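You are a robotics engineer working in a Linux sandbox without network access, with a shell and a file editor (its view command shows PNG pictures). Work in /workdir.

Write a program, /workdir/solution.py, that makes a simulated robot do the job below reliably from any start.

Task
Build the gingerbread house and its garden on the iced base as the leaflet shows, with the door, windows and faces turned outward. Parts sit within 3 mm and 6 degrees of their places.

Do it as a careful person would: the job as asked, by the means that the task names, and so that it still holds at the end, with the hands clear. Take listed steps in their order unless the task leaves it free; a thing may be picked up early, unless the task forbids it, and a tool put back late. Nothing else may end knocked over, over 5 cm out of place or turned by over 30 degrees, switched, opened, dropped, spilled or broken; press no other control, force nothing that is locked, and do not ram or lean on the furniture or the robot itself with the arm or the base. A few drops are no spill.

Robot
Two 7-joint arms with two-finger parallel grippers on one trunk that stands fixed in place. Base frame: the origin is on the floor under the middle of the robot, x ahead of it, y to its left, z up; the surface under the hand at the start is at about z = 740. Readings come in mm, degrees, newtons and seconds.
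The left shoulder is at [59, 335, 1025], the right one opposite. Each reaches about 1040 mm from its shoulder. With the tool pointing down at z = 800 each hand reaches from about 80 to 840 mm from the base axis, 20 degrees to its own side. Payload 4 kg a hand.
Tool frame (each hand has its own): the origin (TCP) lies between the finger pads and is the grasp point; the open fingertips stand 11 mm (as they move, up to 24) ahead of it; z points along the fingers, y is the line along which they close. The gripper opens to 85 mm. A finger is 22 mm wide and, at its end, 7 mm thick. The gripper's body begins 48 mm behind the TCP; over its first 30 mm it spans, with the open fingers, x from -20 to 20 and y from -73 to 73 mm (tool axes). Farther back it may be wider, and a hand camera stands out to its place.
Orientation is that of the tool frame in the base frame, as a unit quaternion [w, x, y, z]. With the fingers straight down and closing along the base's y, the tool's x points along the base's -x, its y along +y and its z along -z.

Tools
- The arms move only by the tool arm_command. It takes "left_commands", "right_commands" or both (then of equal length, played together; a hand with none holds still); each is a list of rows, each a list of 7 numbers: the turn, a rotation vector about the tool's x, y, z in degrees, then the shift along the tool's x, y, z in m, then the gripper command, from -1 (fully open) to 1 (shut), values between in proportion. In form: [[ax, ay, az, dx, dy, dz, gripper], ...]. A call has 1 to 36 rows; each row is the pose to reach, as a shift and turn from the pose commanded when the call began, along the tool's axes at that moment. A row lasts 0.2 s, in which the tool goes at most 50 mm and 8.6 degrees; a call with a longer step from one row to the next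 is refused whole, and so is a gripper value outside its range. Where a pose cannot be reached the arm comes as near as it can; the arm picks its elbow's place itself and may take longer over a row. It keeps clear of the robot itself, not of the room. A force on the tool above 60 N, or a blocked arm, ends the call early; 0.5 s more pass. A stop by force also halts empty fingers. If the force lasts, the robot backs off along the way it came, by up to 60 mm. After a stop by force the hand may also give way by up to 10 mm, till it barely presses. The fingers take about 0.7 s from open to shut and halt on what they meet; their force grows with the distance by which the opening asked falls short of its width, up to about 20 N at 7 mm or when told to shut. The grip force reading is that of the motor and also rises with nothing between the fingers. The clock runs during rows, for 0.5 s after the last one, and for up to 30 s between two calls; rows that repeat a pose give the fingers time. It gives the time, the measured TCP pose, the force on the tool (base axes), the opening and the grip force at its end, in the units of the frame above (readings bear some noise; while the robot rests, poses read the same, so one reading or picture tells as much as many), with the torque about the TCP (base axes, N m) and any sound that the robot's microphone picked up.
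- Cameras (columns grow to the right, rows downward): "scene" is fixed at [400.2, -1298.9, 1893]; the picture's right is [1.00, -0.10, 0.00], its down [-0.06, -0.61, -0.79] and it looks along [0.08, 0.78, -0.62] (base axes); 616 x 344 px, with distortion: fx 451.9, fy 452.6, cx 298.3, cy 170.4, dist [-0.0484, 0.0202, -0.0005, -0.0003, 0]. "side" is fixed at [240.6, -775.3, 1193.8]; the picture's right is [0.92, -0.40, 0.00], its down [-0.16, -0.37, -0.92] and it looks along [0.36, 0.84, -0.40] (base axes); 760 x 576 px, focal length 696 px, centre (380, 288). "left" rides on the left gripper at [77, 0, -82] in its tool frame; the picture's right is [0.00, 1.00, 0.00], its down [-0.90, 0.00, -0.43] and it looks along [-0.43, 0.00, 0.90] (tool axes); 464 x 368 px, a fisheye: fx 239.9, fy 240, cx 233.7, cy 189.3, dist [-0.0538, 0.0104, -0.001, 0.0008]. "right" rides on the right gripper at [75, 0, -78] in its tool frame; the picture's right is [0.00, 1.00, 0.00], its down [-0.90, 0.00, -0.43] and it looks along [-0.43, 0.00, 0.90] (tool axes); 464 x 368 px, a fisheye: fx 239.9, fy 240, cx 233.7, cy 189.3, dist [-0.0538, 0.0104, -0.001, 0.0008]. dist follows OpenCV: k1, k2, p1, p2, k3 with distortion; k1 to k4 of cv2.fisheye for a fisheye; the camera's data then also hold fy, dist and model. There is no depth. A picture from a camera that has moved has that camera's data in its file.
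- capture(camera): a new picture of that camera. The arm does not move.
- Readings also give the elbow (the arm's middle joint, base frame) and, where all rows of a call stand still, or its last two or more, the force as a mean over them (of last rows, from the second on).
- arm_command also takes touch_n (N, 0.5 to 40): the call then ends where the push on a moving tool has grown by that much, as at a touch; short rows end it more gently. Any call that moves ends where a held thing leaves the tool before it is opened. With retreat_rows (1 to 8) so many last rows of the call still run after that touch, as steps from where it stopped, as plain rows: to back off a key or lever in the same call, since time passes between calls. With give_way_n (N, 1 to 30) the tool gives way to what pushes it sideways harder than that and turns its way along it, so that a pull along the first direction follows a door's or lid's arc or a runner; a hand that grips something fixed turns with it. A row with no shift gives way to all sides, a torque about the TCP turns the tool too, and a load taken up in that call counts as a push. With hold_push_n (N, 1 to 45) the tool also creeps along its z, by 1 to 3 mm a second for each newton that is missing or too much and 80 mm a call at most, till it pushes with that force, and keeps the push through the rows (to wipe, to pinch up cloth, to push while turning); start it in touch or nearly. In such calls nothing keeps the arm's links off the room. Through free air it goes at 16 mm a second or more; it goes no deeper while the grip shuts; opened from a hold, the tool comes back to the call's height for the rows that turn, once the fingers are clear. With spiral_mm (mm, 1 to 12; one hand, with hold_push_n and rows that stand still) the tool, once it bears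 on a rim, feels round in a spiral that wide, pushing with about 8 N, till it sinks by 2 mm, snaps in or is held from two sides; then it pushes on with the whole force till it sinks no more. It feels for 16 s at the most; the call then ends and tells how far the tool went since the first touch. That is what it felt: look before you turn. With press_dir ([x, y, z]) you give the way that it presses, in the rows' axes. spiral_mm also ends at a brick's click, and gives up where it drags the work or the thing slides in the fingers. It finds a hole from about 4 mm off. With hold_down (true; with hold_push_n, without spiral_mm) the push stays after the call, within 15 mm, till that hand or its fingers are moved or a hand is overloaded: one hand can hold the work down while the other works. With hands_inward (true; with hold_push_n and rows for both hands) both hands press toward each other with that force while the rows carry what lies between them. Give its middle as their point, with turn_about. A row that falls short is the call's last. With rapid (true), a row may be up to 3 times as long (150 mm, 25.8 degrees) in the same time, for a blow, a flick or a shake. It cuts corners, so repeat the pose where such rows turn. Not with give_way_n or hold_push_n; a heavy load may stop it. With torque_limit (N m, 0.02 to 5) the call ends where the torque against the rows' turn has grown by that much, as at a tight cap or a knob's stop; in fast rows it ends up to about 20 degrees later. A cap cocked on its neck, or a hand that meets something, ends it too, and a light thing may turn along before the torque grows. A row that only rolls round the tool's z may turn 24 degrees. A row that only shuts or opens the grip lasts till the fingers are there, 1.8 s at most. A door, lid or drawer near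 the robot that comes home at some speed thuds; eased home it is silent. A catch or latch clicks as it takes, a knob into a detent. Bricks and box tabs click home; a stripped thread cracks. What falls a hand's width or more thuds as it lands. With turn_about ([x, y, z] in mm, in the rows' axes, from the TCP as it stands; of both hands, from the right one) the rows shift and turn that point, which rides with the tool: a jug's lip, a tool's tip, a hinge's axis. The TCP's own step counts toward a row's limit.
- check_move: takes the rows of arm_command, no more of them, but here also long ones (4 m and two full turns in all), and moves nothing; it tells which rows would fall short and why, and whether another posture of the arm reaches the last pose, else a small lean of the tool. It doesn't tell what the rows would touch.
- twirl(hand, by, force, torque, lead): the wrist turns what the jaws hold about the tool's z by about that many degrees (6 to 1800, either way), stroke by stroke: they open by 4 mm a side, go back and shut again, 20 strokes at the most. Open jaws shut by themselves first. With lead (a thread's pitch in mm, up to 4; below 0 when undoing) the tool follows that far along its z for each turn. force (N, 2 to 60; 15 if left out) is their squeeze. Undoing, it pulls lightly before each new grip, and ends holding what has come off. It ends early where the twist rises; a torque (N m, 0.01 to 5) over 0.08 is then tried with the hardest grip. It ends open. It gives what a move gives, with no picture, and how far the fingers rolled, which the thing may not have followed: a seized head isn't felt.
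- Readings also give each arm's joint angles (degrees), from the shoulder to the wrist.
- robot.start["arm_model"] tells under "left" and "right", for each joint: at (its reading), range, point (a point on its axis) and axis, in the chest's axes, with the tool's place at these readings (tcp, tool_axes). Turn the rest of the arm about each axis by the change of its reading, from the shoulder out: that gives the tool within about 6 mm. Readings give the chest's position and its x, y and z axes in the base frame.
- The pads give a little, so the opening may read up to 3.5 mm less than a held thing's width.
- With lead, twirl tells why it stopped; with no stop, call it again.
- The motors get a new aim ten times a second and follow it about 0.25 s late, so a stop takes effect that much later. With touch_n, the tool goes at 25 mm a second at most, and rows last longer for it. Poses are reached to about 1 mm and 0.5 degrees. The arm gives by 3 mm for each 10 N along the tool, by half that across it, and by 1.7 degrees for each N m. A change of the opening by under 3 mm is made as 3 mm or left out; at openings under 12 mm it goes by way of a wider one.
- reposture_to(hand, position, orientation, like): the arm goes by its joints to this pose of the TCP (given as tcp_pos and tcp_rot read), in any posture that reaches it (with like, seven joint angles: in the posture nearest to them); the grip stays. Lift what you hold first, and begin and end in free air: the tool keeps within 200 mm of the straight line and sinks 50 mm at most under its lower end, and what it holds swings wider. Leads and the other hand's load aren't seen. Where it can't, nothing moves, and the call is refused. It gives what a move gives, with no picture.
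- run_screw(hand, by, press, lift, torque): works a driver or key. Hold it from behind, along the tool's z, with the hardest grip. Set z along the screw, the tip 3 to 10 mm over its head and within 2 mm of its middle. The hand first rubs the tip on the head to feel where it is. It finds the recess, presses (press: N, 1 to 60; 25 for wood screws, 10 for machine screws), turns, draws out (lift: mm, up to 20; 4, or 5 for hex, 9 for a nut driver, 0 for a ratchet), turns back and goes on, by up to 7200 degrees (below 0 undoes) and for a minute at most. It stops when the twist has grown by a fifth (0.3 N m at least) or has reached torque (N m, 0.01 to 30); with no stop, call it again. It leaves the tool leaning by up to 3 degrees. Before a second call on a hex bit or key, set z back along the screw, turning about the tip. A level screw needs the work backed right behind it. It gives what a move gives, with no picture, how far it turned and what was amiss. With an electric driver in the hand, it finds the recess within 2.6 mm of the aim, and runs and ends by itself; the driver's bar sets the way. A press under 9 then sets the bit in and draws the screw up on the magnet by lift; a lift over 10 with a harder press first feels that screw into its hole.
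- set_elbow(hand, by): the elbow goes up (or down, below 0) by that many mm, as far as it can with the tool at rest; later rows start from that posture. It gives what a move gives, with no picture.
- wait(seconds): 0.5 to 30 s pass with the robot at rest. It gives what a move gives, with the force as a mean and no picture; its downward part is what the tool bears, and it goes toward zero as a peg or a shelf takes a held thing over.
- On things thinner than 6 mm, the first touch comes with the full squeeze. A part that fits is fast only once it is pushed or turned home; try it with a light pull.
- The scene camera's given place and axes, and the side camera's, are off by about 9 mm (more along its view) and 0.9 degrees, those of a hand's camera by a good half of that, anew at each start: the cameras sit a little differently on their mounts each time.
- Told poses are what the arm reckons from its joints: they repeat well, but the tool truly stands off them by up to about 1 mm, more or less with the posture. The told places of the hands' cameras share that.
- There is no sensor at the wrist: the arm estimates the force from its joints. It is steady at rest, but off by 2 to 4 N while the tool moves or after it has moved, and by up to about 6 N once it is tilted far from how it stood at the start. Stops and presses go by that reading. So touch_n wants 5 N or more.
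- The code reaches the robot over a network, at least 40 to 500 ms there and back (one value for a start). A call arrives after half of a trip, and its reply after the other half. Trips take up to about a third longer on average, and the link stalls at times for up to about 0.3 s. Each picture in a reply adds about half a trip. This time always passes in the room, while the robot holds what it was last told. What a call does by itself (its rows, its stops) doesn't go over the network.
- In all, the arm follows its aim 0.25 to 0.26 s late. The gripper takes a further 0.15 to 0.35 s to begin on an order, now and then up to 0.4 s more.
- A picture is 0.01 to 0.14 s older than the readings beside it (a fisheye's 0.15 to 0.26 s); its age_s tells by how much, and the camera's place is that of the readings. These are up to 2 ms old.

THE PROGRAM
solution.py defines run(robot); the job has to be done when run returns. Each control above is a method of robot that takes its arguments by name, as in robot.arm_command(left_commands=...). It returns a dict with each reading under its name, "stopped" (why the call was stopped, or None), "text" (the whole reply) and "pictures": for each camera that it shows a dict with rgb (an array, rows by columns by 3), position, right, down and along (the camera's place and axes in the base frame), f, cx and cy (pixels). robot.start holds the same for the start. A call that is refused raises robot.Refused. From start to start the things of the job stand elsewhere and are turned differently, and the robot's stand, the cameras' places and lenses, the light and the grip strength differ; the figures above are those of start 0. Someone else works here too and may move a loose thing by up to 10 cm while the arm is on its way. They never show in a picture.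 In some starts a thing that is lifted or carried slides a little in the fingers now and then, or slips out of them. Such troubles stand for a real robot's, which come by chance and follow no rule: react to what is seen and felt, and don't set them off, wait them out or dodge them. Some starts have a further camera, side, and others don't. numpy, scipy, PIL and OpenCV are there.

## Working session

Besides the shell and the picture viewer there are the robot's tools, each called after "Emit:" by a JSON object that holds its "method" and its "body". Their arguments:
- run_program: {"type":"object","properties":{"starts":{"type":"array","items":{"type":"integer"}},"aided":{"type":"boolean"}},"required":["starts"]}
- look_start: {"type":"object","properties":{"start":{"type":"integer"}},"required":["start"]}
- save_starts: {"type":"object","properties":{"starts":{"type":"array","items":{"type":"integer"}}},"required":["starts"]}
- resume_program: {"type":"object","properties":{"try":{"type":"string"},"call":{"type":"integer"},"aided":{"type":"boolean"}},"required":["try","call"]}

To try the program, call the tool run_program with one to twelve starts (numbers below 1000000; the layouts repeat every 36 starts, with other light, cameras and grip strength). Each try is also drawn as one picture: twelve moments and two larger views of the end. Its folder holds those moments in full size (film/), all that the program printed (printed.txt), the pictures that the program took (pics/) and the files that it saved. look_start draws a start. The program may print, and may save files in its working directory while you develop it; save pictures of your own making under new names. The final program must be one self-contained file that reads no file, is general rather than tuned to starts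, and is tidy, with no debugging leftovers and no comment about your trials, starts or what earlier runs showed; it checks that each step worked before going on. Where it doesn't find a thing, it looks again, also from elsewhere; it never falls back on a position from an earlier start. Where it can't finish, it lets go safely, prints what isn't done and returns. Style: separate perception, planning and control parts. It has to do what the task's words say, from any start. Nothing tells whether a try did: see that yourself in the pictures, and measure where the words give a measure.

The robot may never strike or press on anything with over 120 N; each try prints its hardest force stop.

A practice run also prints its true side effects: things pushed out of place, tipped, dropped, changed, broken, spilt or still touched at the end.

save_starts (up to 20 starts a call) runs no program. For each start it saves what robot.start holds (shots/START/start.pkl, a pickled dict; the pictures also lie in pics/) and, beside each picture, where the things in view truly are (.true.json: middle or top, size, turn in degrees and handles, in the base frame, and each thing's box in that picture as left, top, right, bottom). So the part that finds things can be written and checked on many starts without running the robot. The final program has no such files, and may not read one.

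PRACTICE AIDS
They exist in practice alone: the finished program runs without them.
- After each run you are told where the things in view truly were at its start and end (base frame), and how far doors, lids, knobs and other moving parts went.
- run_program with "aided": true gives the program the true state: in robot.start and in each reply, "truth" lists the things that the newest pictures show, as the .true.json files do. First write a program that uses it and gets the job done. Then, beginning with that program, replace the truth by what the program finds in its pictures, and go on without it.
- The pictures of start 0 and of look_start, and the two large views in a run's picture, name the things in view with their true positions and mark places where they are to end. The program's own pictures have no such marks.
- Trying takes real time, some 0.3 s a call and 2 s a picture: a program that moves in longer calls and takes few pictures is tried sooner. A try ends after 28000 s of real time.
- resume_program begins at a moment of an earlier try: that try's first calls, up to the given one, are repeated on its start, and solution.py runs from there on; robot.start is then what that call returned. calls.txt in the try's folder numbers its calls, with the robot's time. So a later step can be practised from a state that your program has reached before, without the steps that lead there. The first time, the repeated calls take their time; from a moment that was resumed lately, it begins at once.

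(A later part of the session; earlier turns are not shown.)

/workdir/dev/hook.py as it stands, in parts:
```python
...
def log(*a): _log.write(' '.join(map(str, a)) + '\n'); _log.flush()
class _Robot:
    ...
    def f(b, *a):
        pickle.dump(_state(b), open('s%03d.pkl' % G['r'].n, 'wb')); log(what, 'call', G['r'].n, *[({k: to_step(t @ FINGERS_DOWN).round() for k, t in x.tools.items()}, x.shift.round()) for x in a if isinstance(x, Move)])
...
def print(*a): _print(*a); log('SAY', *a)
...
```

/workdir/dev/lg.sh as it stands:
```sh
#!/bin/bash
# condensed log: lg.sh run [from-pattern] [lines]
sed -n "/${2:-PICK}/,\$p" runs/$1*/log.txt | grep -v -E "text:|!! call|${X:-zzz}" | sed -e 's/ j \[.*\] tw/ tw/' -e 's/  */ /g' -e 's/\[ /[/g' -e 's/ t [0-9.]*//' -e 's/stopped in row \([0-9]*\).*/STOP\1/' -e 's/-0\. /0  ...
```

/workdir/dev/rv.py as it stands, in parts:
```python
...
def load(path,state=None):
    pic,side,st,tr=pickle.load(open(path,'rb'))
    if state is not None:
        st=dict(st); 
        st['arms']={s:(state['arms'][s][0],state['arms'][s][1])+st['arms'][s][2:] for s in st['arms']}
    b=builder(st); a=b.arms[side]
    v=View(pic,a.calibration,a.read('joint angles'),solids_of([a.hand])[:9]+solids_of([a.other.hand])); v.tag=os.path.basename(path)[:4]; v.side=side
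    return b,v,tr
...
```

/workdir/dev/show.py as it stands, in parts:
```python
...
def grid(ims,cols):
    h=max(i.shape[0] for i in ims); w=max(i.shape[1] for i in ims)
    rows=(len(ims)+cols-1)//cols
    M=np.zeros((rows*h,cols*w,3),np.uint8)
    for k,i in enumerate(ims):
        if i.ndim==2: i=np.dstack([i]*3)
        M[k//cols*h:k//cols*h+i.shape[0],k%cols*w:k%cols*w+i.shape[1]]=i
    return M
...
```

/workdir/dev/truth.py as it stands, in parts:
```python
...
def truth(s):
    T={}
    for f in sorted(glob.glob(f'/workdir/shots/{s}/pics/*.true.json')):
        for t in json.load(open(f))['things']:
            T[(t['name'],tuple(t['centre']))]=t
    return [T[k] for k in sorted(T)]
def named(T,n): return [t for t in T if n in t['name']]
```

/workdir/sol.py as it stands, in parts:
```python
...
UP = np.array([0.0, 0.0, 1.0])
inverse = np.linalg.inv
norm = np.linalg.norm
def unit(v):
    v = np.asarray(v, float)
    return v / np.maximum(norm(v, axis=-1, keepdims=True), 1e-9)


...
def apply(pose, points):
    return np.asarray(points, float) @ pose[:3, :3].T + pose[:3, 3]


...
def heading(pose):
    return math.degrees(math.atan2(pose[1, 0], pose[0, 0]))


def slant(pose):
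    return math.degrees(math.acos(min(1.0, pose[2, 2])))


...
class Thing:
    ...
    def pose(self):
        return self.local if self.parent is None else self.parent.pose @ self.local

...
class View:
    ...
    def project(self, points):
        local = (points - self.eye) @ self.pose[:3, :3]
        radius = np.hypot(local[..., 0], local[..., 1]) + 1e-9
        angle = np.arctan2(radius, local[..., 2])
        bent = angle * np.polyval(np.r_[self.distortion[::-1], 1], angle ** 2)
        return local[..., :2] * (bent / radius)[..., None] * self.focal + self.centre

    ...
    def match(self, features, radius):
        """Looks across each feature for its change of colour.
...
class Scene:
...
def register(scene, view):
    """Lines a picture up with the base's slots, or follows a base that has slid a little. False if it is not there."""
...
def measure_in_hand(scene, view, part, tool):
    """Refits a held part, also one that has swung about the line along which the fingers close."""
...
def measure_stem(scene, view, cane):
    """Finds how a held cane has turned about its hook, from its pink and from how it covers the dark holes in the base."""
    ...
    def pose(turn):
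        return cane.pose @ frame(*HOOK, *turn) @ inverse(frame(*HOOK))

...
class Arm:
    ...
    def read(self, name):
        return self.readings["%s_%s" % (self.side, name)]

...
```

View /workdir/v/a.png

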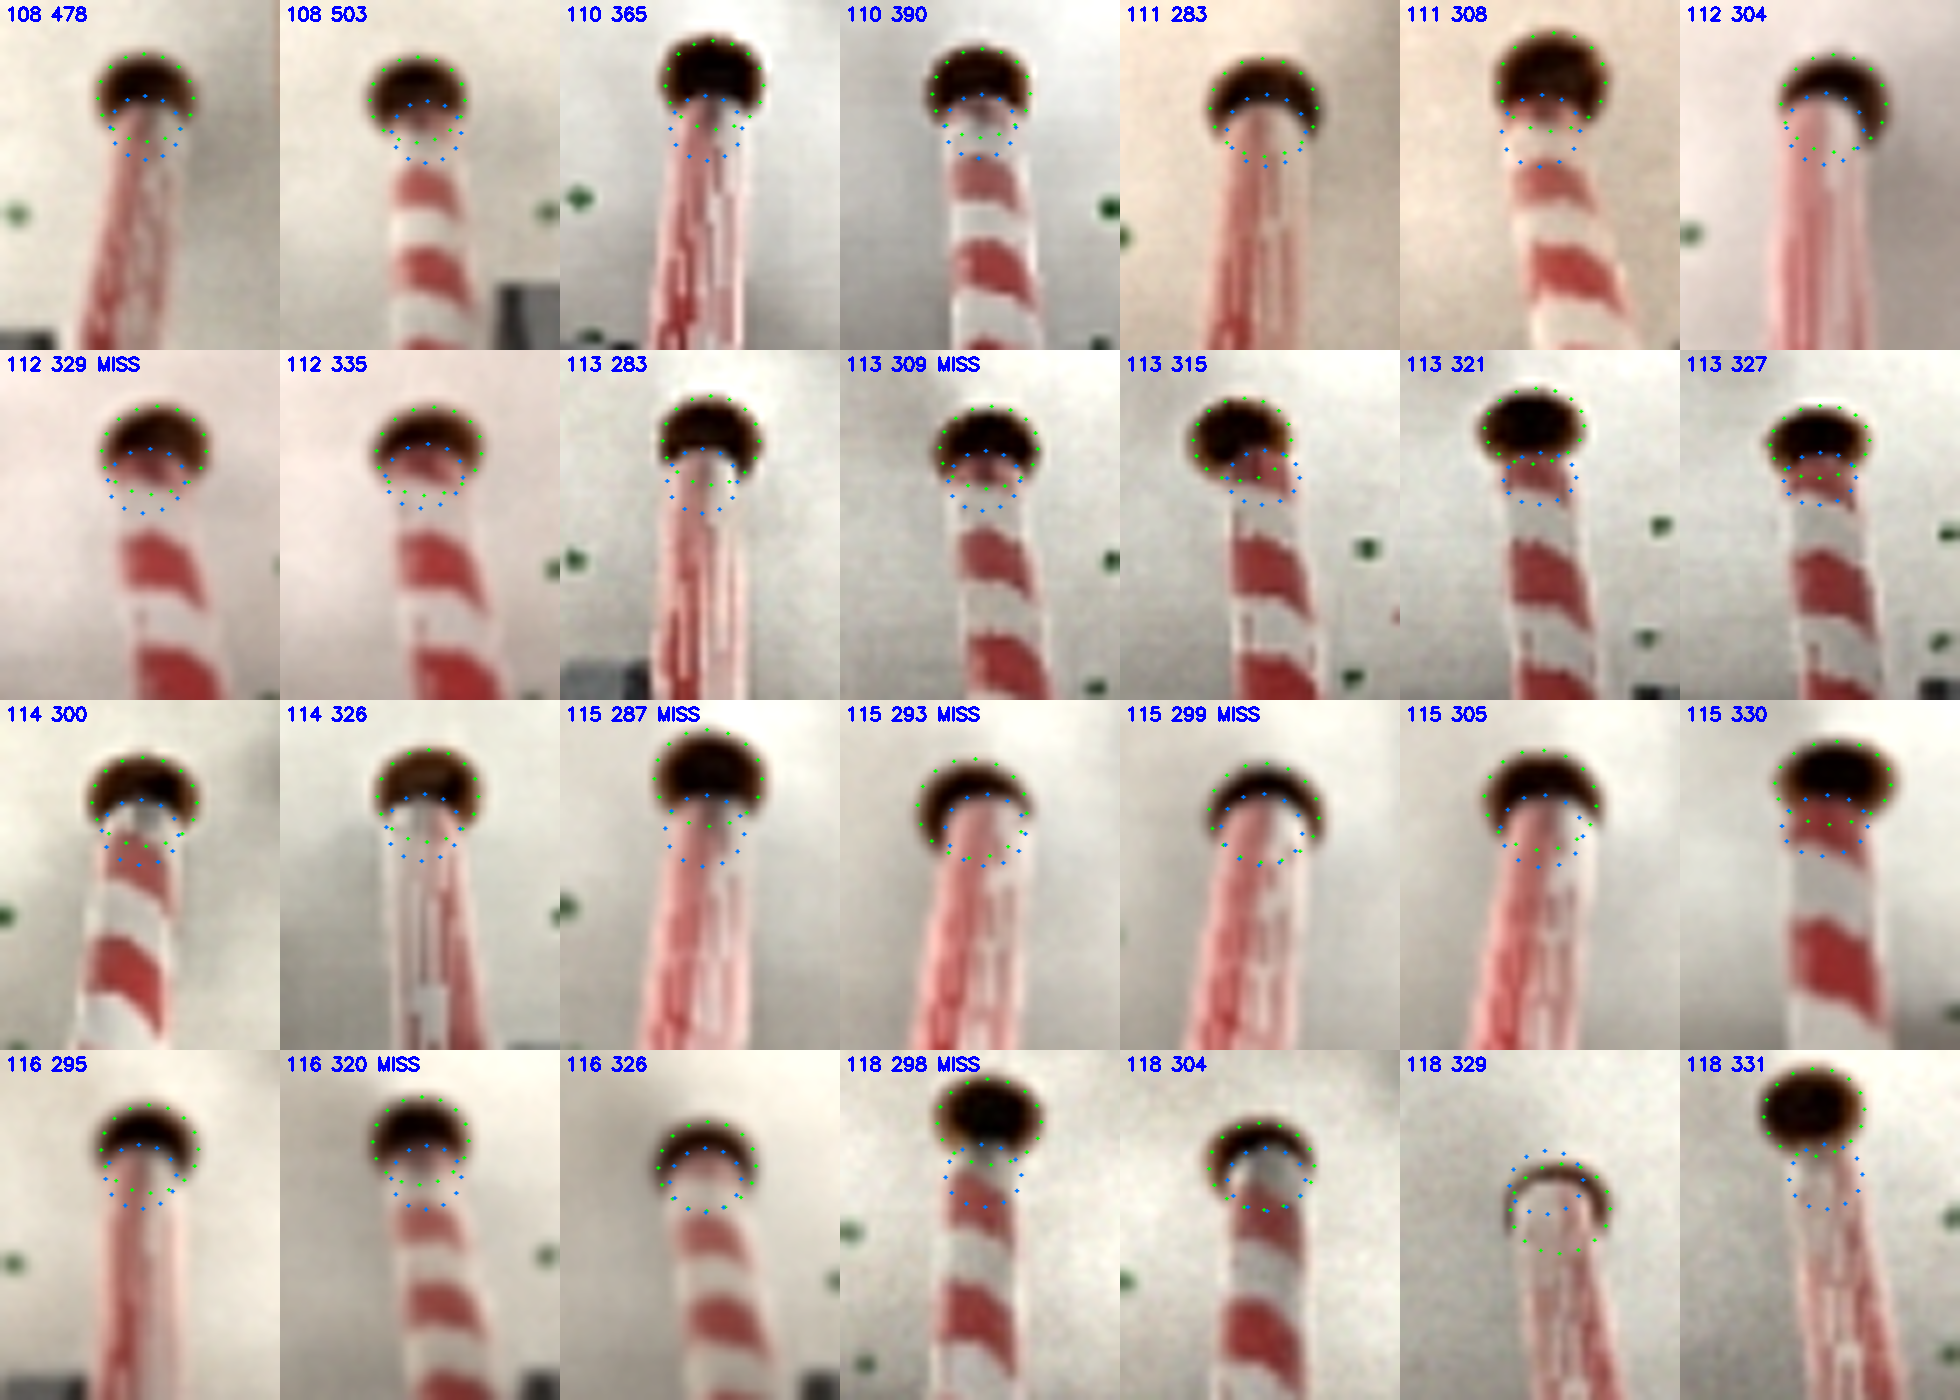

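```bash
cd /workdir && cat > dev/t65.py <<'EOF'
"""cane error toward the camera: t65 RUN"""
from dev.rv import *
import sys,re
items=[]
for run in sorted(sum((glob.glob('runs/%s*'%p) for p in sys.argv[1:]),[])):
    L=open(run+'/log.txt').read().split('\n'); tag=None; first=False
    for i,l in enumerate(L):
        if m:=re.match(r'\s*look v(\d+)',l): tag=int(m[1])
        if l.startswith('PUT'): first=True
        if l.strip().startswith('stem') and first:
            mv=[x for x in L[i+1:i+8] if x.strip().startswith('move')]
            items.append((run,tag,len(mv)>1 and 'stopped' in mv[1])); first=False
R=[]
for run,tag,miss in items:
    b,v,tr=load('%s/v%03d.pkl'%(run,tag))
    if not tr: continue
    arm=[a for a in b.arms.values() if a.load][0]; t=arm.load
    register(b.scene,v); measure_in_hand(b.scene,v,t,arm.pose); p0=t.pose; measure_stem(b.scene,v,t)
    B=[x for x in tr if 'iced' in x['name']][0]; bo=(np.array(B['centre'])-b.base.pose[:3,3])*(1,1,0)
    T=min(tr,key=lambda x:norm(np.array(x['centre'])-apply(t.pose,t.model.middle)))
    d=unit((v.eye-t.pose[:3,3])*(1,1,0)); s=np.cross(UP,d)
    e=[np.array(T['centre'])-bo-apply(p,t.model.middle) for p in (p0,t.pose)]
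    tip=apply(t.pose,(0,0,-12))-apply(p0,(0,0,-12))
    R.append([e[0]@d,e[1]@d,tip@d,e[0]@s,e[1]@s,tip@s,e[1][2]])
    print(run[5:],tag,np.array(R[-1]),T['tilt'],round(slant(t.pose),1),'MISS'*miss)
print(np.mean(R,0),np.std(R,0)); print(T)
EOF
python -m dev.t65 056; ls runs/056_start113/film runs/056_start113/pics | tail -22
```

```text
056_start108 478 [-0.21  0.08 -0.74 -0.28 -0.49  0.55  0.67] 0 0.6 
056_start108 503 [ 0.32  0.44 -0.32 -0.92 -0.93  0.03  0.81] 0 0.2 
056_start110 365 [-1.07 -0.27 -2.09 -0.31 -0.71  1.05  0.51] 1 2.1 
056_start110 390 [-0.98 -1.09  0.27 -0.05  0.09 -0.37 -0.07] 2 0.6 
056_start111 283 [-0.51 -0.39 -0.3  -0.33 -0.2  -0.34  0.5 ] 1 0.1 
056_start111 308 [-0.76 -0.23 -1.38 -0.41 -1.01  1.56  0.56] 2 2.1 
056_start112 304 [-0.07  0.31 -0.98  0.57  0.45  0.32  0.24] 1 0.9 
056_start112 329 [0.69 0.68 0.04 0.9  0.26 1.66 0.09] 1 1.0 MISS
056_start113 283 [-0.09  0.42 -1.35  0.79  0.45  0.9   1.23] 1 1.5 
056_start113 309 [ 0.5   0.69 -0.51  0.75  0.35  1.06  0.6 ] 1 1.2 MISS
056_start114 300 [-0.37  0.26 -1.64  0.27  0.18  0.23  0.15] 1 1.3 
056_start114 326 [-0.27 -0.28  0.04  0.15  0.03  0.32  0.86] 0 0.4 
056_start115 287 [ 0.14  1.14 -2.6  -0.4  -0.37 -0.08  0.9 ] 1 2.5 MISS
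056_start115 330 [-0.06  0.29 -0.9  -0.06 -0.35  0.75  0.44] 1 1.1 
056_start116 295 [-1.19 -1.02 -0.46  0.33 -0.15  1.25  0.35] 2 1.4 
056_start116 320 [-0.85 -0.43 -1.07 -0.26 -0.08 -0.46  0.24] 0 0.9 MISS
056_start118 298 [ 0.63  1.27 -1.68  1.51  1.32  0.5   1.22] 1 2.0 MISS
056_start118 329 [ 1.54 -0.75  5.96  0.86  0.29  1.5   1.26] 4 5.8 
056_start119 334 [-0.73 -0.31 -1.09  0.55  0.22  0.84  0.76] 1 1.5 
056_start119 350 [ 0.1  -0.5   1.57 -0.64 -0.44 -0.53  0.04] 2 1.7 
[-0.16  0.02 -0.46  0.15 -0.05  0.54  0.57] [0.67 0.64 1.72 0.61 0.53 0.67 0.39]
{'name': 'candy cane', 'centre': [474.0, -6.0, 802.0], 'size': [30.0, 8.0, 77.0], 'yaw': -88.0, 'tilt': 2, 'foot_top_z': [764.0, 841.0]}
350_right.json
350_right.png
353_right.json
353_right.png
356_right.json
356_right.png
359_right.json
359_right.png
363_right.json
363_right.png
366_right.json
366_right.png
369_right.json
369_right.png
372_right.json
372_right.png
376_right.json
376_right.png
378_right.json
378_right.png
380_right.json
380_right.png
```

```bash
cd /workdir && cat > dev/t66.py <<'EOF'
from dev.rv import *
ims=[]
for tag in (334,336,338):
    b,v,tr=load('runs/056_start113/v%03d.pkl'%tag)
    T=[x for x in tr if 'cane' in x['name']]; print(T)
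    c=v.project(np.array([620,-102,752.])).round().astype(int); x0,y0=max(c[0]-55,0),max(c[1]-45,0)
    crop=v.rgb[y0:y0+90,x0:x0+110]
    ims.append(cv2.resize(np.clip(crop*1.5,0,255).astype(np.uint8),(660,540),interpolation=cv2.INTER_CUBIC))
os.remove('v/a.png'); sv('a',grid(ims,3))
EOF
python -m dev.t66
```

```text
[{'name': 'candy cane', 'centre': [620.0, -102.0, 752.0], 'size': [30.0, 8.0, 77.0], 'yaw': -110.0, 'tilt': 90, 'foot_top_z': [737.0, 767.0]}, {'name': 'candy cane', 'centre': [505.0, -87.0, 782.0], 'size': [30.0, 8.0, 77.0], 'yaw': -176.0, 'tilt': 5, 'foot_top_z': [742.0, 821.0]}]
[{'name': 'candy cane', 'centre': [620.0, -102.0, 752.0], 'size': [30.0, 8.0, 77.0], 'yaw': -110.0, 'tilt': 90, 'foot_top_z': [737.0, 767.0]}, {'name': 'candy cane', 'centre': [505.0, -87.0, 782.0], 'size': [30.0, 8.0, 77.0], 'yaw': -176.0, 'tilt': 5, 'foot_top_z': [742.0, 821.0]}]
[{'name': 'candy cane', 'centre': [620.0, -102.0, 752.0], 'size': [30.0, 8.0, 77.0], 'yaw': -110.0, 'tilt': 90, 'foot_top_z': [737.0, 767.0]}, {'name': 'candy cane', 'centre': [505.0, -87.0, 782.0], 'size': [30.0, 8.0, 77.0], 'yaw': -176.0, 'tilt': 5, 'foot_top_z': [742.0, 821.0]}]
```

View /workdir/v/a.png

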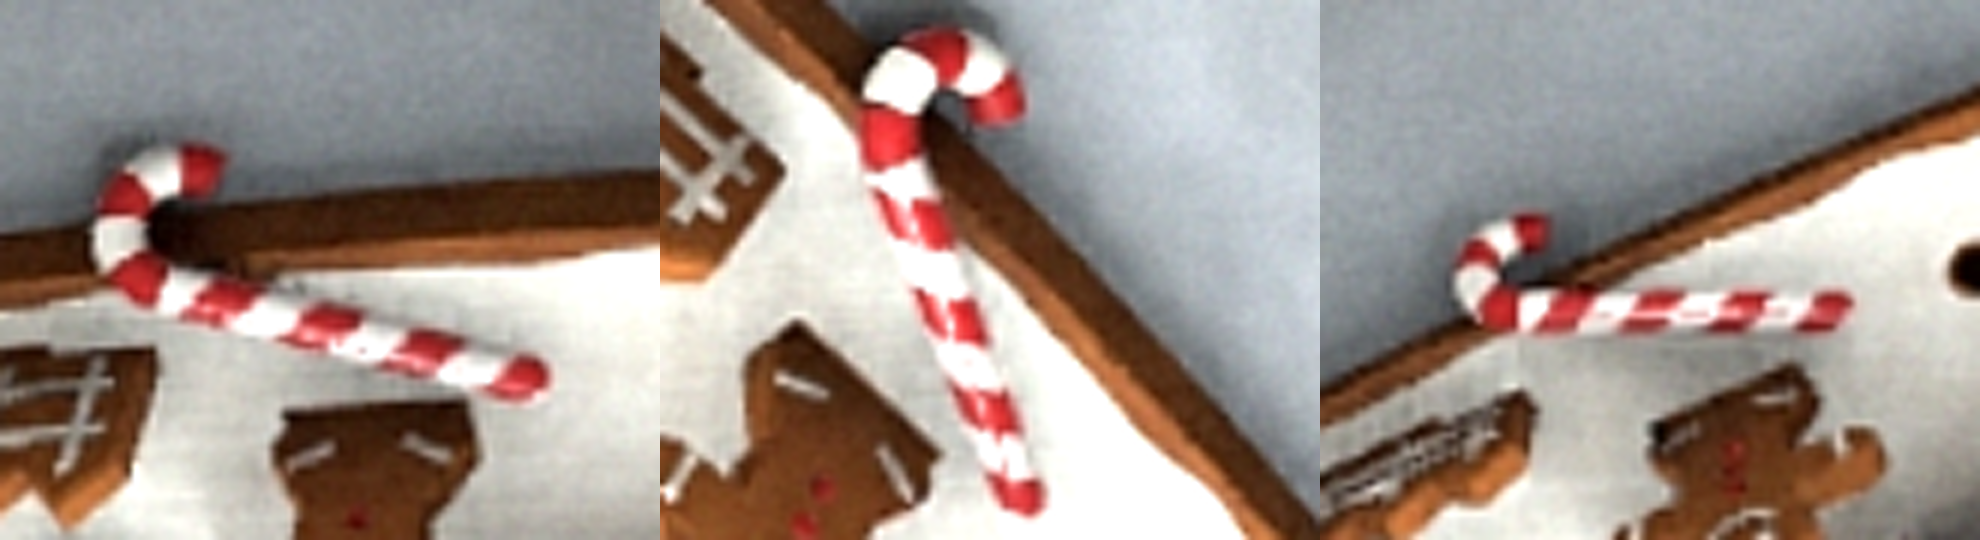

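```bash
cd /workdir && grep DONE runs/056_start110/log.txt | head -6 | cut -c1-150; X='fit base|look' dev/lg.sh 056_start110 "PUT right roof" 26 | cut -c1-135; grep -n -E "SAY|PUT|PICK|DONE" runs/056_start110/log.txt | sed -n 13,26p | cut -c1-130
```

```text
  DONE door gable est err [ 0.98 -0.03 -0.73  0.2  -0.25  0.37] true or gable [ 0.07 -0.27  0.2 ] dyaw 0.5 tilt 0
  DONE window gable est err [-0.65  0.77 -0.42 -0.02  0.1  -0.03] true ow gable [0.52 0.81 0.2 ] dyaw 0.5 tilt 0
  DONE left wall est err [ 0.53  1.86 -0.88  0.72  0.05 -0.36] true ead wall [ 0.26 -0.37 -0.  ] dyaw 0.5 tilt 0
  DONE right wall est err [ 1.44 -0.34 -1.43  0.07  0.13  0.04] true ead wall [ 1.15 -0.25 -0.  ] dyaw 0.5 tilt 0
  DONE left roof est err [-0.27 -0.13 -0.72 -0.1  -0.48  0.09] true ead roof [0.5  0.42 1.66] dyaw 0.5 tilt 40
  DONE right roof est err [ 0.4   0.03 -0.87 -0.29  0.31 -0.06] true ead roof [-0.47  0.5   0.84] dyaw 0.5 tilt 40
PUT right roof call 140
 move 141 left [573.81 93.47 889.84] err [-0.08 0.07 -0.37 0.16 0.14 0.09] F [1.1, -0.2, -1.2] w 19.2 5.3 tw -4 
 fit door gable 1 [-0.02 0.05 0 4.26 0 0.04] 3/7
 fit window gable 1 [0.05 0.06 0 0.32 0 -0.05] 6/6
 fit first roof 1 [1.43 -0.5 0.12 -0.01 0.23 0.29] 174/204
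 measured True first roof true ead roof [-0.02 -0.45 0.82] dyaw -0.1 tilt 40
 move 143 left [568.63 90.49 885.23] err [-0.35 0.7 0.21 -0.04 -0.08 0.35] F [-0.9, -0.7, -1.4] w 19.2 5.4 tw -4 
 move 144 left [557.89 88.66 872.19] err [1.87 -0.11 -9.38 -0.1 -0.01 -0.08] F [1.3, 0.6, 1.8] w 19.6 6.3 tw -4 STOP6
 fit first roof 1 [-0.35 -0.24 -0.88 -0.08 0.06 -0.25] 117/204
 measured True first roof true ead roof [0.27 -0.68 2.21] dyaw -0.1 tilt 45
 move 146 left [573.39 91.56 891.44] err [0.33 -0.56 0.27 0.11 -0.02 -0.02] F [-0.1, -0.6, -1.8] w 19.6 6.1 tw -4 
 move 147 left [573.62 91.32 891.27] err [-0.06 -0.39 -0.04 0.02 0.06 0.01] F [-0.1, -0.7, -1.6] w 19.6 5.5 tw -4 
 fit door gable 1 [-0.04 0.17 0 3.23 0 0.12] 5/10
 fit window gable 1 [0.22 0.3 0 0.42 0 -0.24] 6/7
 fit first roof 1 [0.86 -0.08 -0.94 -2.18 -3.98 0.09] 176/203
 measured True first roof true ead roof [0.45 -0.47 0.81] dyaw 0.4 tilt 45
 move 149 left [567.49 90.48 885.74] err [0.01 0.75 -0.17 0.12 0.01 0.18] F [0.2, -0.9, -0.8] w 19.6 5.7 tw -5 
 move 150 left [556.69 88.6 872.75] err [3.31 -0.42 -10.06 -0.03 0.02 0.14] F [0.3, -0.9, -0.3] w 19.6 6.1 tw -5 STOP6
 fit first roof 1 [0.26 0.4 0.31 -0.05 0.05 0.05] 184/202
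 measured True first roof true ead roof [-0.14 -1.09 0.43] dyaw 0.7 tilt 41
 move 152 left [571.78 91.11 890.84] err [-0.06 -0.48 -0.11 0.11 -0.02 -0.02] F [-1.2, -1.6, -0.5] w 19.6 5.7 tw -5 
 move 153 left [571.73 91.19 890.87] err [-0.07 -0.35 -0.36 -0.05 0.1 -0.26] F [-0.3, -1.6, -2.1] w 19.6 6.1 tw -5 
 fit door gable 1 [-0.22 0.51 0 -1.98 0 0.42] 8/8
 fit window gable 1 [0.04 0.05 0 0.48 0 -0.04] 7/7
 fit first roof 1 [0.33 -0.23 0.45 -0.45 -0.4 -0.18] 190/212
 measured True first roof true ead roof [-0.4 -0.41 0.28] dyaw 0.1 tilt 41
161:PUT right wall call 108
179:  DONE right wall est err [ 1.44 -0.34 -1.43  0.07  0.13  0.04] true ead wall [ 1.15 -0.25 -0.  ] dyaw 0.5 tilt 0
180:PICK second roof left call 117 cost 0.5 lean 0 hold [ -2.56   1.48  34.16  -3.67 -13.68 -29.85] cpu 70
188:PUT left roof call 124
208:  DONE left roof est err [-0.27 -0.13 -0.72 -0.1  -0.48  0.09] true ead roof [0.5  0.42 1.66] dyaw 0.5 tilt 40
209:PICK first roof left call 133 cost 0.5 lean 0 hold [ -2.56   1.48  34.16 -18.3    4.9  149.03] cpu 89
217:PUT right roof call 140
308:PUT old place call 176
320:SAY Setback: the first roof does not go in.
321:PICK first roof left call 183 cost 0.5 lean 0 hold [ -2.56   1.48  34.16 -18.3    4.9  149.03] cpu 113
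333:SAY Setback: the first roof slipped out of the hand.
334:PICK first roof left call 192 cost 0.9 lean 0 hold [ -2.56   1.48  34.16 -18.3    4.9  149.03] cpu 133
342:PUT right roof call 199
422:  DONE right roof est err [ 0.4   0.03 -0.87 -0.29  0.31 -0.06] true ead roof [-0.47  0.5   0.84] dyaw 0.5 tilt 40
```

```bash
cd /workdir && sed -n '217,422p' runs/056_start110/log.txt | grep -E "STOP|stopped|fit (door|window)|measured|PUT|grip" | grep -v -E 'text|!!' | sed -e 's/ j \[.*\] tw/ tw/' -e 's/  */ /g' -e 's/true ead roof//' -e 's/stopped in.*//' | cut -c1-100 | awk '/fit door/{d=$0; sub(/.*\[/,"",d); next} /fit window/{w=$0; sub(/.*\[/,"",w); print "  door " d "  win " w; next} {print}' | tail -42; cat > dev/t67.py <<'EOF'
from dev.rv import *
import sys
run=glob.glob('runs/%s*'%sys.argv[1])[0]
for tag in sys.argv[2:]:
    b,v,tr=load('%s/v%03d.pkl'%(run,int(tag)))
    print(tag,[(x['name'][-10:],apply(inverse(b.base.pose),x['centre']).round(1).tolist(),round(x['yaw']-heading(b.base.pose),1),x['tilt']) for x in tr if any(k in x['name'] for k in ('gable','roof','iced'))])
    print('   bel',[(n,apply(b.scene[n].local,[(0,0,0),(0,0,105)])[:,1]) for n in ('door gable','window gable')])
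EOF
python -m dev.t67 056_start110 126 142 148 154 201
```

```text
 move 156 left [557.03 88.87 871.95] err [ 3.25 -0.3 -10.92 -0.23 0.54 0.09] F [0.6, -2.1, 0.2] w 19
 measured True first roof  [ 0.14 -0.7 0.94] dyaw 0.7 tilt 40
  door -0.22 -0.14 0.01 2.24 -0.01 -0.09] 9/12  win  0. 0. 0. 0.13 -0. -0. ] 7/7
 measured True first roof  [ 0.02 -0.55 1.26] dyaw -0.1 tilt 41
 move 162 left [554.65 88.1 874.3 ] err [ 3.36 -1.34 -10.62 0.01 -0.14 -0.13] F [0.8, -0.1, -0.4] w 
 measured True first roof  [-0.25 -0.72 1.31] dyaw 0.4 tilt 40
  door -0.15 -0.25 0.01 2.77 -0.01 -0.19] 9/12  win  0.07 0.08 0. 0.08 -0. -0.07] 7/7
 measured True first roof  [ 0.01 -0.8 1.39] dyaw 0.4 tilt 40
 move 168 left [555.82 89.5 872.99] err [ 3.38 -0.51 -10.92 0.01 0.07 -0.06] F [-0.7, -0.7, -0.8] w 
 measured True first roof  [ 0.08 -0.46 1.24] dyaw 0.7 tilt 40
  door -0.24 0.02 0.01 2.44 -0.01 0.03] 7/12  win  0.04 0.04 0. 0.64 -0. -0.04] 6/7
 measured True first roof  [-0.07 0.25 0.87] dyaw 0.8 tilt 40
 move 174 left [556.34 86.49 873.58] err [ 3.24 -0.49 -10.58 -0.05 0.7 0.05] F [0.4, -0.9, -1.2] w 1
 measured True first roof  [-0.38 -0.41 1.07] dyaw 0.6 tilt 40
PUT old place call 176
 measured True first roof  [1.46 0.36 1.74] dyaw 0.3 tilt 1
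 measured True first roof  [0.96 0. 1.92] dyaw 0.2 tilt 1
 grip 182 left 27.2 27.4 0.0
 grip 188 left 17.8 19.2 2.6
 grip 197 left 17.8 19.6 4.0
PUT right roof call 199
  door -0.31 0.31 0.01 -2.82 -0.01 0.26] 9/11  win -0.07 -0.08 -0. -0.43 0. 0.07] 6/6
 measured True first roof  [0.06 0.05 0.8 ] dyaw 0.3 tilt 40
 move 203 left [558.2 88.3 872.15] err [ 2.72 0.12 -9.22 -0.1 -0.24 0.23] F [-1.2, 0.2, 0.4] w 19.6 
 measured True first roof  [0.06 0.73 2.15] dyaw 0.6 tilt 45
  door -0.03 -0.27 0.01 2.9 -0. -0.22] 7/11  win  0.05 0.07 0. 0.53 -0. -0.05] 7/7
 measured True first roof  [0.02 0.88 1.16] dyaw 0.0 tilt 45
 move 209 left [556.79 88.26 872.56] err [ 2.87 0.19 -10.95 0.17 0.4 -0.13] F [0.2, -0.9, 0.9] w 19.
 measured True first roof  [0.37 0.07 1.21] dyaw 0.2 tilt 40
  door -0.31 0.1 0.01 1. -0.01 0.08] 8/12  win  0.02 0.02 -0. -1.27 0. -0.02] 7/7
 measured True first roof  [0.14 0.35 1.07] dyaw 0.4 tilt 41
 move 215 left [558.49 88.23 871.81] err [ 2.96 -1.02 -10.03 0.06 0.21 0.01] F [0.2, 0.6, 1.0] w 19.
 measured True first roof  [-0.11 0.5 0.12] dyaw 0.6 tilt 40
  door -0.19 0.2 0. -0.5 -0. 0.15] 8/11  win -0.01 -0.02 -0. 0.65 -0. 0.01] 7/7
 measured True first roof  [0.27 0.17 0.62] dyaw 0.8 tilt 41
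 move 221 left [555.22 87.64 873.96] err [ 3.09 -0.11 -10.9 -0.1 0.44 -0.06] F [1.1, 0.4, 0.0] w 19.
 measured True first roof  [ 0.35 -0.56 1.52] dyaw 0.5 tilt 40
  door -0.31 -0.31 0.02 1.8 -0.02 -0.21] 9/12  win  0.1 0.12 -0. -0.32 0. -0.1 ] 7/7
 measured True first roof  [-0.57 -0.12 1. ] dyaw 0.7 tilt 40
 measured True first roof  [ 0.38 -0.35 0.87] dyaw 0.6 tilt 41
 grip 229 left 27.2 27.4 0.1
 measured True first roof  [-0.95 0.4 1.71] dyaw 0.6 tilt 40
126 [('bread base', [0.6, 2.0, -8.0], 0.5, 0), ('door gable', [-29.4, -13.2, 55.0], 0.5, 0), ('ndow gable', [-29.8, 87.2, 55.0], -179.5, 0), ('bread roof', [-92.6, 38.9, 116.0], -179.5, 40), ('bread roof', [-150.7, -235.2, -3.0], -70.5, 0)]
   bel [('door gable', array([-14.48, -14.26])), ('window gable', array([85.04, 87.03]))]
142 [('bread base', [0.6, 2.0, -8.0], 0.5, 0), ('door gable', [-29.4, -13.2, 55.0], 0.5, 0), ('ndow gable', [-29.8, 87.2, 55.0], -179.5, 0), ('bread roof', [-78.8, 36.6, 98.0], -179.5, 40), ('bread roof', [36.7, 36.5, 116.0], -0.5, 40)]
   bel [('door gable', array([-14.62, -14.8 ])), ('window gable', array([85.15, 85.  ]))]
148 [('bread base', [0.6, 2.0, -8.0], 0.5, 0), ('door gable', [-30.4, -13.1, 55.0], 0.5, 0), ('ndow gable', [-30.9, 86.4, 55.0], -179.5, 0), ('bread roof', [-79.8, 36.8, 98.0], -179.5, 40), ('bread roof', [36.4, 34.6, 117.0], -0.5, 45)]
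   bel [('door gable', array([-14.57, -22.56])), ('window gable', array([85.09, 85.52]))]
154 [('bread base', [0.6, 2.0, -8.0], 0.5, 0), ('door gable', [-30.4, -13.1, 55.0], 0.5, 0), ('ndow gable', [-30.8, 87.4, 55.0], -179.5, 0), ('bread roof', [-79.8, 36.8, 98.0], -179.5, 40), ('bread roof', [35.4, 34.7, 116.0], 0.5, 41)]
   bel [('door gable', array([-14.41, -28.27])), ('window gable', array([84.79, 85.98]))]
201 [('bread base', [0.4, 1.1, -8.0], 0.5, 0), ('door gable', [-30.4, -13.1, 55.0], 0.5, 0), ('ndow gable', [-30.9, 86.4, 55.0], -179.5, 0), ('bread roof', [-79.8, 36.8, 98.0], -179.5, 40), ('bread roof', [36.4, 34.6, 116.0], 0.5, 40)]
   bel [('door gable', array([-14.28, -38.  ])), ('window gable', array([84.61, 88.24]))]
```

```bash
cd /workdir && python -m dev.vw 056_start110 142:first_roof,base 145:first_roof,base
```

```text
142 first roof [ 1.58 -0.05  0.15 -0.04 -0.06 -0.26] 171 203
142 base [ 0.66  0.08  0.   -0.   -0.    0.28] 84 93
145 first roof [-0.24  0.05  0.01 -1.89  0.4  -0.52] 127 205
145 base [ 0.55 -0.21  0.   -0.   -0.    0.46] 77 90
```

View /workdir/v/a.png

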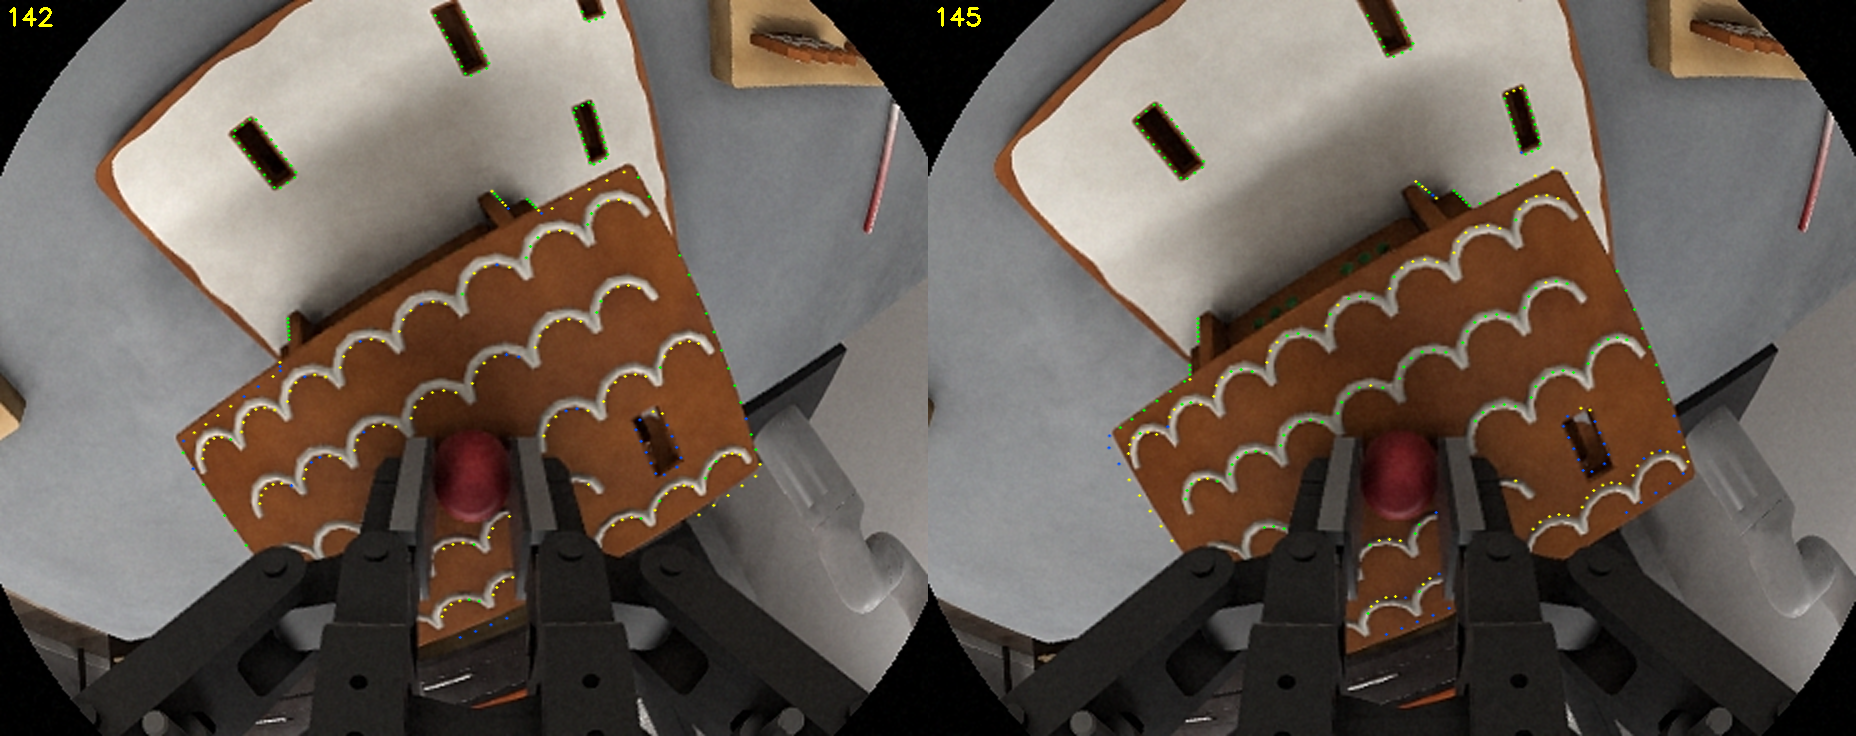

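```bash
cd /workdir && cat > dev/t68.py <<'EOF'
import glob,re,sys,collections
import numpy as np
R=collections.defaultdict(list)
for d in sorted(sum((glob.glob('runs/%s*'%p) for p in sys.argv[1:]),[])):
    put=None
    for l in open(d+'/log.txt'):
        if m:=re.match(r'PUT (.*) call',l): put=m[1].split()[-1]
        if 'grip' in l: put=None
        if put in('wall','roof','tree') and (m:=re.match(r'\s*fit (door gable|window gable|forked tree) 1 \[(.*)\] (\d+)/(\d+)',l)):
            s=np.array(m[2].split(),float)
            if s[2]**2+s[0]**2>0 or put!='tree': R[put].append((int(m[3]),int(m[4]),round(s[1]-np.radians(s[3])*55,1)))
for k,v in R.items(): print(k,[tuple(float(y) if i==2 else y for i,y in enumerate(x)) for x in sorted(v)][:70])
EOF
python -m dev.t68 056; grep -h DONE runs/056*/log.txt | grep -E "gable|forked" | awk '{print $NF}' | sort | uniq -c
```

```text
wall [(18, 19, -0.4), (29, 32, 0.0), (29, 37, -1.0), (34, 39, -0.9), (34, 43, 0.6), (35, 41, -0.1), (37, 41, 0.1), (39, 45, -0.3), (42, 45, -0.4), (42, 45, -0.4), (42, 46, -0.1), (43, 44, -0.2), (43, 47, -0.0), (44, 46, -0.1), (44, 46, 0.0), (45, 47, 0.5), (45, 56, -0.0), (45, 57, -0.6), (46, 55, 0.3), (48, 50, -0.4), (49, 60, 0.3), (49, 63, 0.2), (51, 54, -0.0), (52, 61, -1.5), (53, 60, 0.1), (54, 64, 0.0), (57, 62, -0.2), (57, 66, -1.4), (60, 65, -1.0), (62, 69, -1.6), (62, 75, -0.3), (64, 65, -0.7), (65, 79, -1.5), (68, 76, -1.8), (70, 79, -1.7), (72, 72, -0.0), (72, 72, 0.9), (72, 73, 0.7), (72, 73, 0.8), (72, 74, 0.5), (72, 74, 0.9), (73, 75, 0.8), (73, 75, 0.9), (73, 75, 1.2), (73, 76, -1.2), (77, 77, 0.7), (77, 85, -0.2), (81, 81, 0.4), (82, 86, -1.2), (90, 100, -0.6)]
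roof [(0, 0, 0.0), (0, 0, 0.0), (0, 0, 0.0), (0, 0, 0.0), (0, 0, 0.0), (0, 0, 0.0), (0, 0, 0.0), (0, 0, 0.0), (0, 0, 0.0), (0, 0, 0.0), (0, 0, 0.0), (0, 0, 0.0), (0, 0, 0.0), (0, 0, 0.0), (0, 6, 0.0), (0, 6, 0.0), (3, 7, -4.0), (4, 4, -0.3), (4, 4, 0.9), (4, 4, 1.2), (5, 5, 0.0), (5, 5, 0.1), (5, 5, 0.4), (5, 5, 2.3), (5, 5, 2.3), (5, 7, -0.9), (6, 6, -1.3), (6, 6, -0.2), (6, 6, 0.3), (6, 7, -0.5), (6, 10, -0.9), (7, 7, -1.2), (9, 9, -1.5), (9, 11, 3.0), (10, 10, -0.0), (14, 18, -3.2), (17, 19, -0.4), (20, 22, 0.5), (32, 41, -0.2), (33, 36, 0.8), (34, 41, 0.1), (35, 37, 1.0)]
tree [(29, 33, -0.0), (31, 38, 0.4), (34, 40, 0.6), (39, 43, 1.4), (39, 53, 0.6), (40, 47, -0.4), (41, 46, -0.4), (42, 42, 0.3), (46, 52, 0.2), (48, 51, 0.8), (52, 57, -3.1), (59, 71, -0.1)]
     32 0
```

```bash
cd /workdir && grep DONE runs/0[3-5]*/log.txt | grep -E "DONE (door gable|window gable|forked)" | awk '{print $NF}' | sort | uniq -c; grep DONE runs/0[3-5]*/log.txt | grep -E "DONE (door gable|window gable|forked)" | grep -v "tilt 0" | grep tilt | sed 's/  */ /g' | cut -c1-160; echo; grep -h DONE runs/05[0-6]*/log.txt | grep -v -E "cane|roof|stick" | awk '{print $NF}' | sort | uniq -c;  grep -h "^PICK" runs/05[0-6]*/log.txt | grep -o "lean [-0-9]*" | sort | uniq -c
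```

```text
     77 0
      1 101
runs/050_start47/log.txt: DONE window gable est err [ 0. 0. 0. 0. 0. -0.] true ow gable [ -6.1 -40.32 -54.8 ] dyaw -7.8 tilt 101

    193 0
      4 1
      1 101
      1 24
      1 27
    336 lean 0
     31 lean 3
     20 lean 6
```

```bash
cd /workdir && cat dev/truth.py; cat > dev/t69.py <<'EOF'
from dev.rv import *
rows=[]
for s in sorted(map(int,os.listdir('shots')),key=lambda s:(s%36,s)):
    T=truth(s); st=named(T,'stick'); b=named(T,'base')[0]
    rows.append('%d(%d) %s'%(s,s%36,(tuple(int(x) for x in st[0]['centre']),int(st[0]['yaw']),st[0]['tilt']) if st else None))
print('; '.join(rows))
EOF
python -m dev.t69; grep -E "stick" runs/056_start109/log.txt | head -20 | cut -c1-100 | uniq -c; python - <<'EOF'
import pickle,glob
for p in sorted(glob.glob('/workdir/runs/056_start109/v*.pkl')):
    pic,side,st,tr=pickle.load(open(p,'rb'))
    print(p[-8:-4],side,[(t['centre'],t['yaw']) for t in tr if 'stick' in t['name']],end=' | ')
EOF
```

```text
import json,glob,pickle
import numpy as np
def truth(s):
    T={}
    for f in sorted(glob.glob(f'/workdir/shots/{s}/pics/*.true.json')):
        for t in json.load(open(f))['things']:
            T[(t['name'],tuple(t['centre']))]=t
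    return [T[k] for k in sorted(T)]
def named(T,n): return [t for t in T if n in t['name']]
0(0) None; 900(0) None; 1(1) ((826, 267, 745), 23, 0); 901(1) ((826, 267, 745), 23, 0); 2(2) ((615, 66, 761), -3, 0); 902(2) ((615, 66, 761), -3, 0); 3(3) ((751, 87, 745), -163, 0); 903(3) ((751, 87, 745), -163, 0); 4(4) ((481, 163, 745), 153, 3); 904(4) ((481, 163, 745), 153, 3); 5(5) ((586, 150, 745), 108, 27); 905(5) ((586, 150, 745), 108, 27); 6(6) ((596, 185, 761), 141, 0); 906(6) ((596, 185, 761), 141, 0); 7(7) ((442, -16, 761), 40, 0); 907(7) ((442, -16, 761), 40, 0); 8(8) ((486, 177, 754), -152, 37); 908(8) ((486, 177, 754), -152, 37); 9(9) ((603, 45, 761), -175, 9); 909(9) ((603, 45, 761), -175, 9); 10(10) ((634, 258, 745), -64, 29); 910(10) ((634, 257, 745), -64, 29); 11(11) ((567, 110, 761), -104, 0); 911(11) ((567, 110, 761), -104, 0); 12(12) None; 912(12) None; 13(13) ((521, 230, 745), 162, 0); 913(13) ((521, 230, 745), 161, 0); 14(14) ((625, 54, 745), 138, 0); 914(14) ((625, 54, 745), 138, 0); 15(15) ((559, 114, 761), -56, 9); 915(15) ((559, 115, 761), -55, 9); 16(16) ((740, 28, 757), -118, 89); 916(16) ((740, 28, 757), -118, 89); 17(17) None; 917(17) None; 18(18) ((612, 183, 762), 120, 10); 918(18) ((612, 183, 762), 120, 10); 19(19) ((637, 177, 745), -113, 0); 919(19) ((637, 177, 745), -113, 0); 20(20) ((541, -44, 745), -178, 1); 21(21) ((744, 95, 745), 180, 0); 22(22) ((514, 123, 745), -54, 153); 23(23) ((615, 107, 761), 5, 0); 24(24) ((550, 79, 761), -116, 0); 25(25) ((495, 237, 761), -91, 0); 26(26) ((717, 144, 745), -171, 9); 27(27) ((597, 155, 761), -66, 9); 28(28) ((709, -203, 745), -89, 171); 29(29) ((528, 98, 761), -85, 9); 30(30) ((528, 216, 745), -165, 9); 31(31) ((535, 33, 761), 71, 9); 32(32) ((597, 127, 761), 6, 0); 33(33) ((561, 22, 761), 80, 9); 34(34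) ((614, -46, 745), 132, 0); 35(35) ((633, 49, 761), 106, 9)
     11   stick None
      1 SAY Stopped: the peppermint stick was not found. Not done: door gable, window gable, right wall, lef
v003 left [([826.0, 267.0, 745.0], 23.0)] | v004 right [([826.0, 267.0, 745.0], 23.0)] | v007 right [([826.0, 267.0, 745.0], 23.0)] | v009 right [([826.0, 267.0, 745.0], 23.0)] | v011 right [([826.0, 267.0, 745.0], 23.0)] | v013 right [([826.0, 267.0, 745.0], 23.0)] | v015 right [([826.0, 267.0, 745.0], 23.0)] | v018 left [([826.0, 267.0, 745.0], 23.0)] | v020 left [([826.0, 267.0, 745.0], 23.0)] | v022 left [([826.0, 267.0, 745.0], 23.0)] | v024 left [([826.0, 267.0, 745.0], 23.0)] | v026 left [([826.0, 267.0, 745.0], 23.0)] | v028 left [([826.0, 267.0, 745.0], 23.0)] | v031 right [([826.0, 267.0, 745.0], 23.0)] | v034 left [([826.0, 267.0, 745.0], 23.0)] | v037 right [([826.0, 267.0, 745.0], 23.0)] | v040 left [([826.0, 267.0, 745.0], 23.0)] | v043 right [([826.0, 267.0, 745.0], 23.0)] | v046 left [([826.0, 267.0, 745.0], 23.0)] | v049 right [([826.0, 267.0, 745.0], 23.0)] | v052 left [([826.0, 267.0, 745.0], 23.0)] | v055 right [([826.0, 267.0, 745.0], 23.0)] | 
```

```bash
cd /workdir && python - <<'EOF'
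import cv2,numpy as np
a=cv2.imread('shots/1/pics/000_scene.png'); b=cv2.imread('runs/056_start109/pics/'+sorted(f for f in __import__('os').listdir('runs/056_start109/pics') if f.endswith('left.png'))[-3])
a=cv2.resize(a[60:260,230:560],None,fx=3,fy=3,interpolation=cv2.INTER_CUBIC); b=cv2.resize(b,(756,600))
cv2.imwrite('v/a.png',np.hstack([a,b]))
EOF
python - <<'EOF'
import sys; sys.path.insert(0,'/workdir')
from dev.truth import *
print([(t['name'],t['centre'],t['yaw'],t['size']) for t in truth(1) if any(k in t['name'] for k in ('gable','wall','leaflet','base','stick','roof'))])
EOF
```

```text
[('gingerbread door gable', [721.0, 242.0, 813.0], -90.0, [132.0, 7.0, 134.0]), ('gingerbread roof', [386.0, -393.0, 753.0], 86.0, [104.0, 160.0, 26.0]), ('gingerbread roof', [424.0, 220.0, 753.0], -11.0, [104.0, 160.0, 26.0]), ('gingerbread wall', [625.0, 242.0, 783.0], -90.0, [136.0, 7.0, 74.0]), ('gingerbread wall', [673.0, 242.0, 783.0], -90.0, [136.0, 7.0, 74.0]), ('gingerbread window gable', [769.0, 242.0, 813.0], -90.0, [132.0, 7.0, 134.0]), ('iced gingerbread base', [532.0, -42.0, 748.0], 15.0, [300.0, 220.0, 16.0]), ('peppermint stick', [826.0, 267.0, 745.0], 23.0, [10.0, 150.0, 10.0])]
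```

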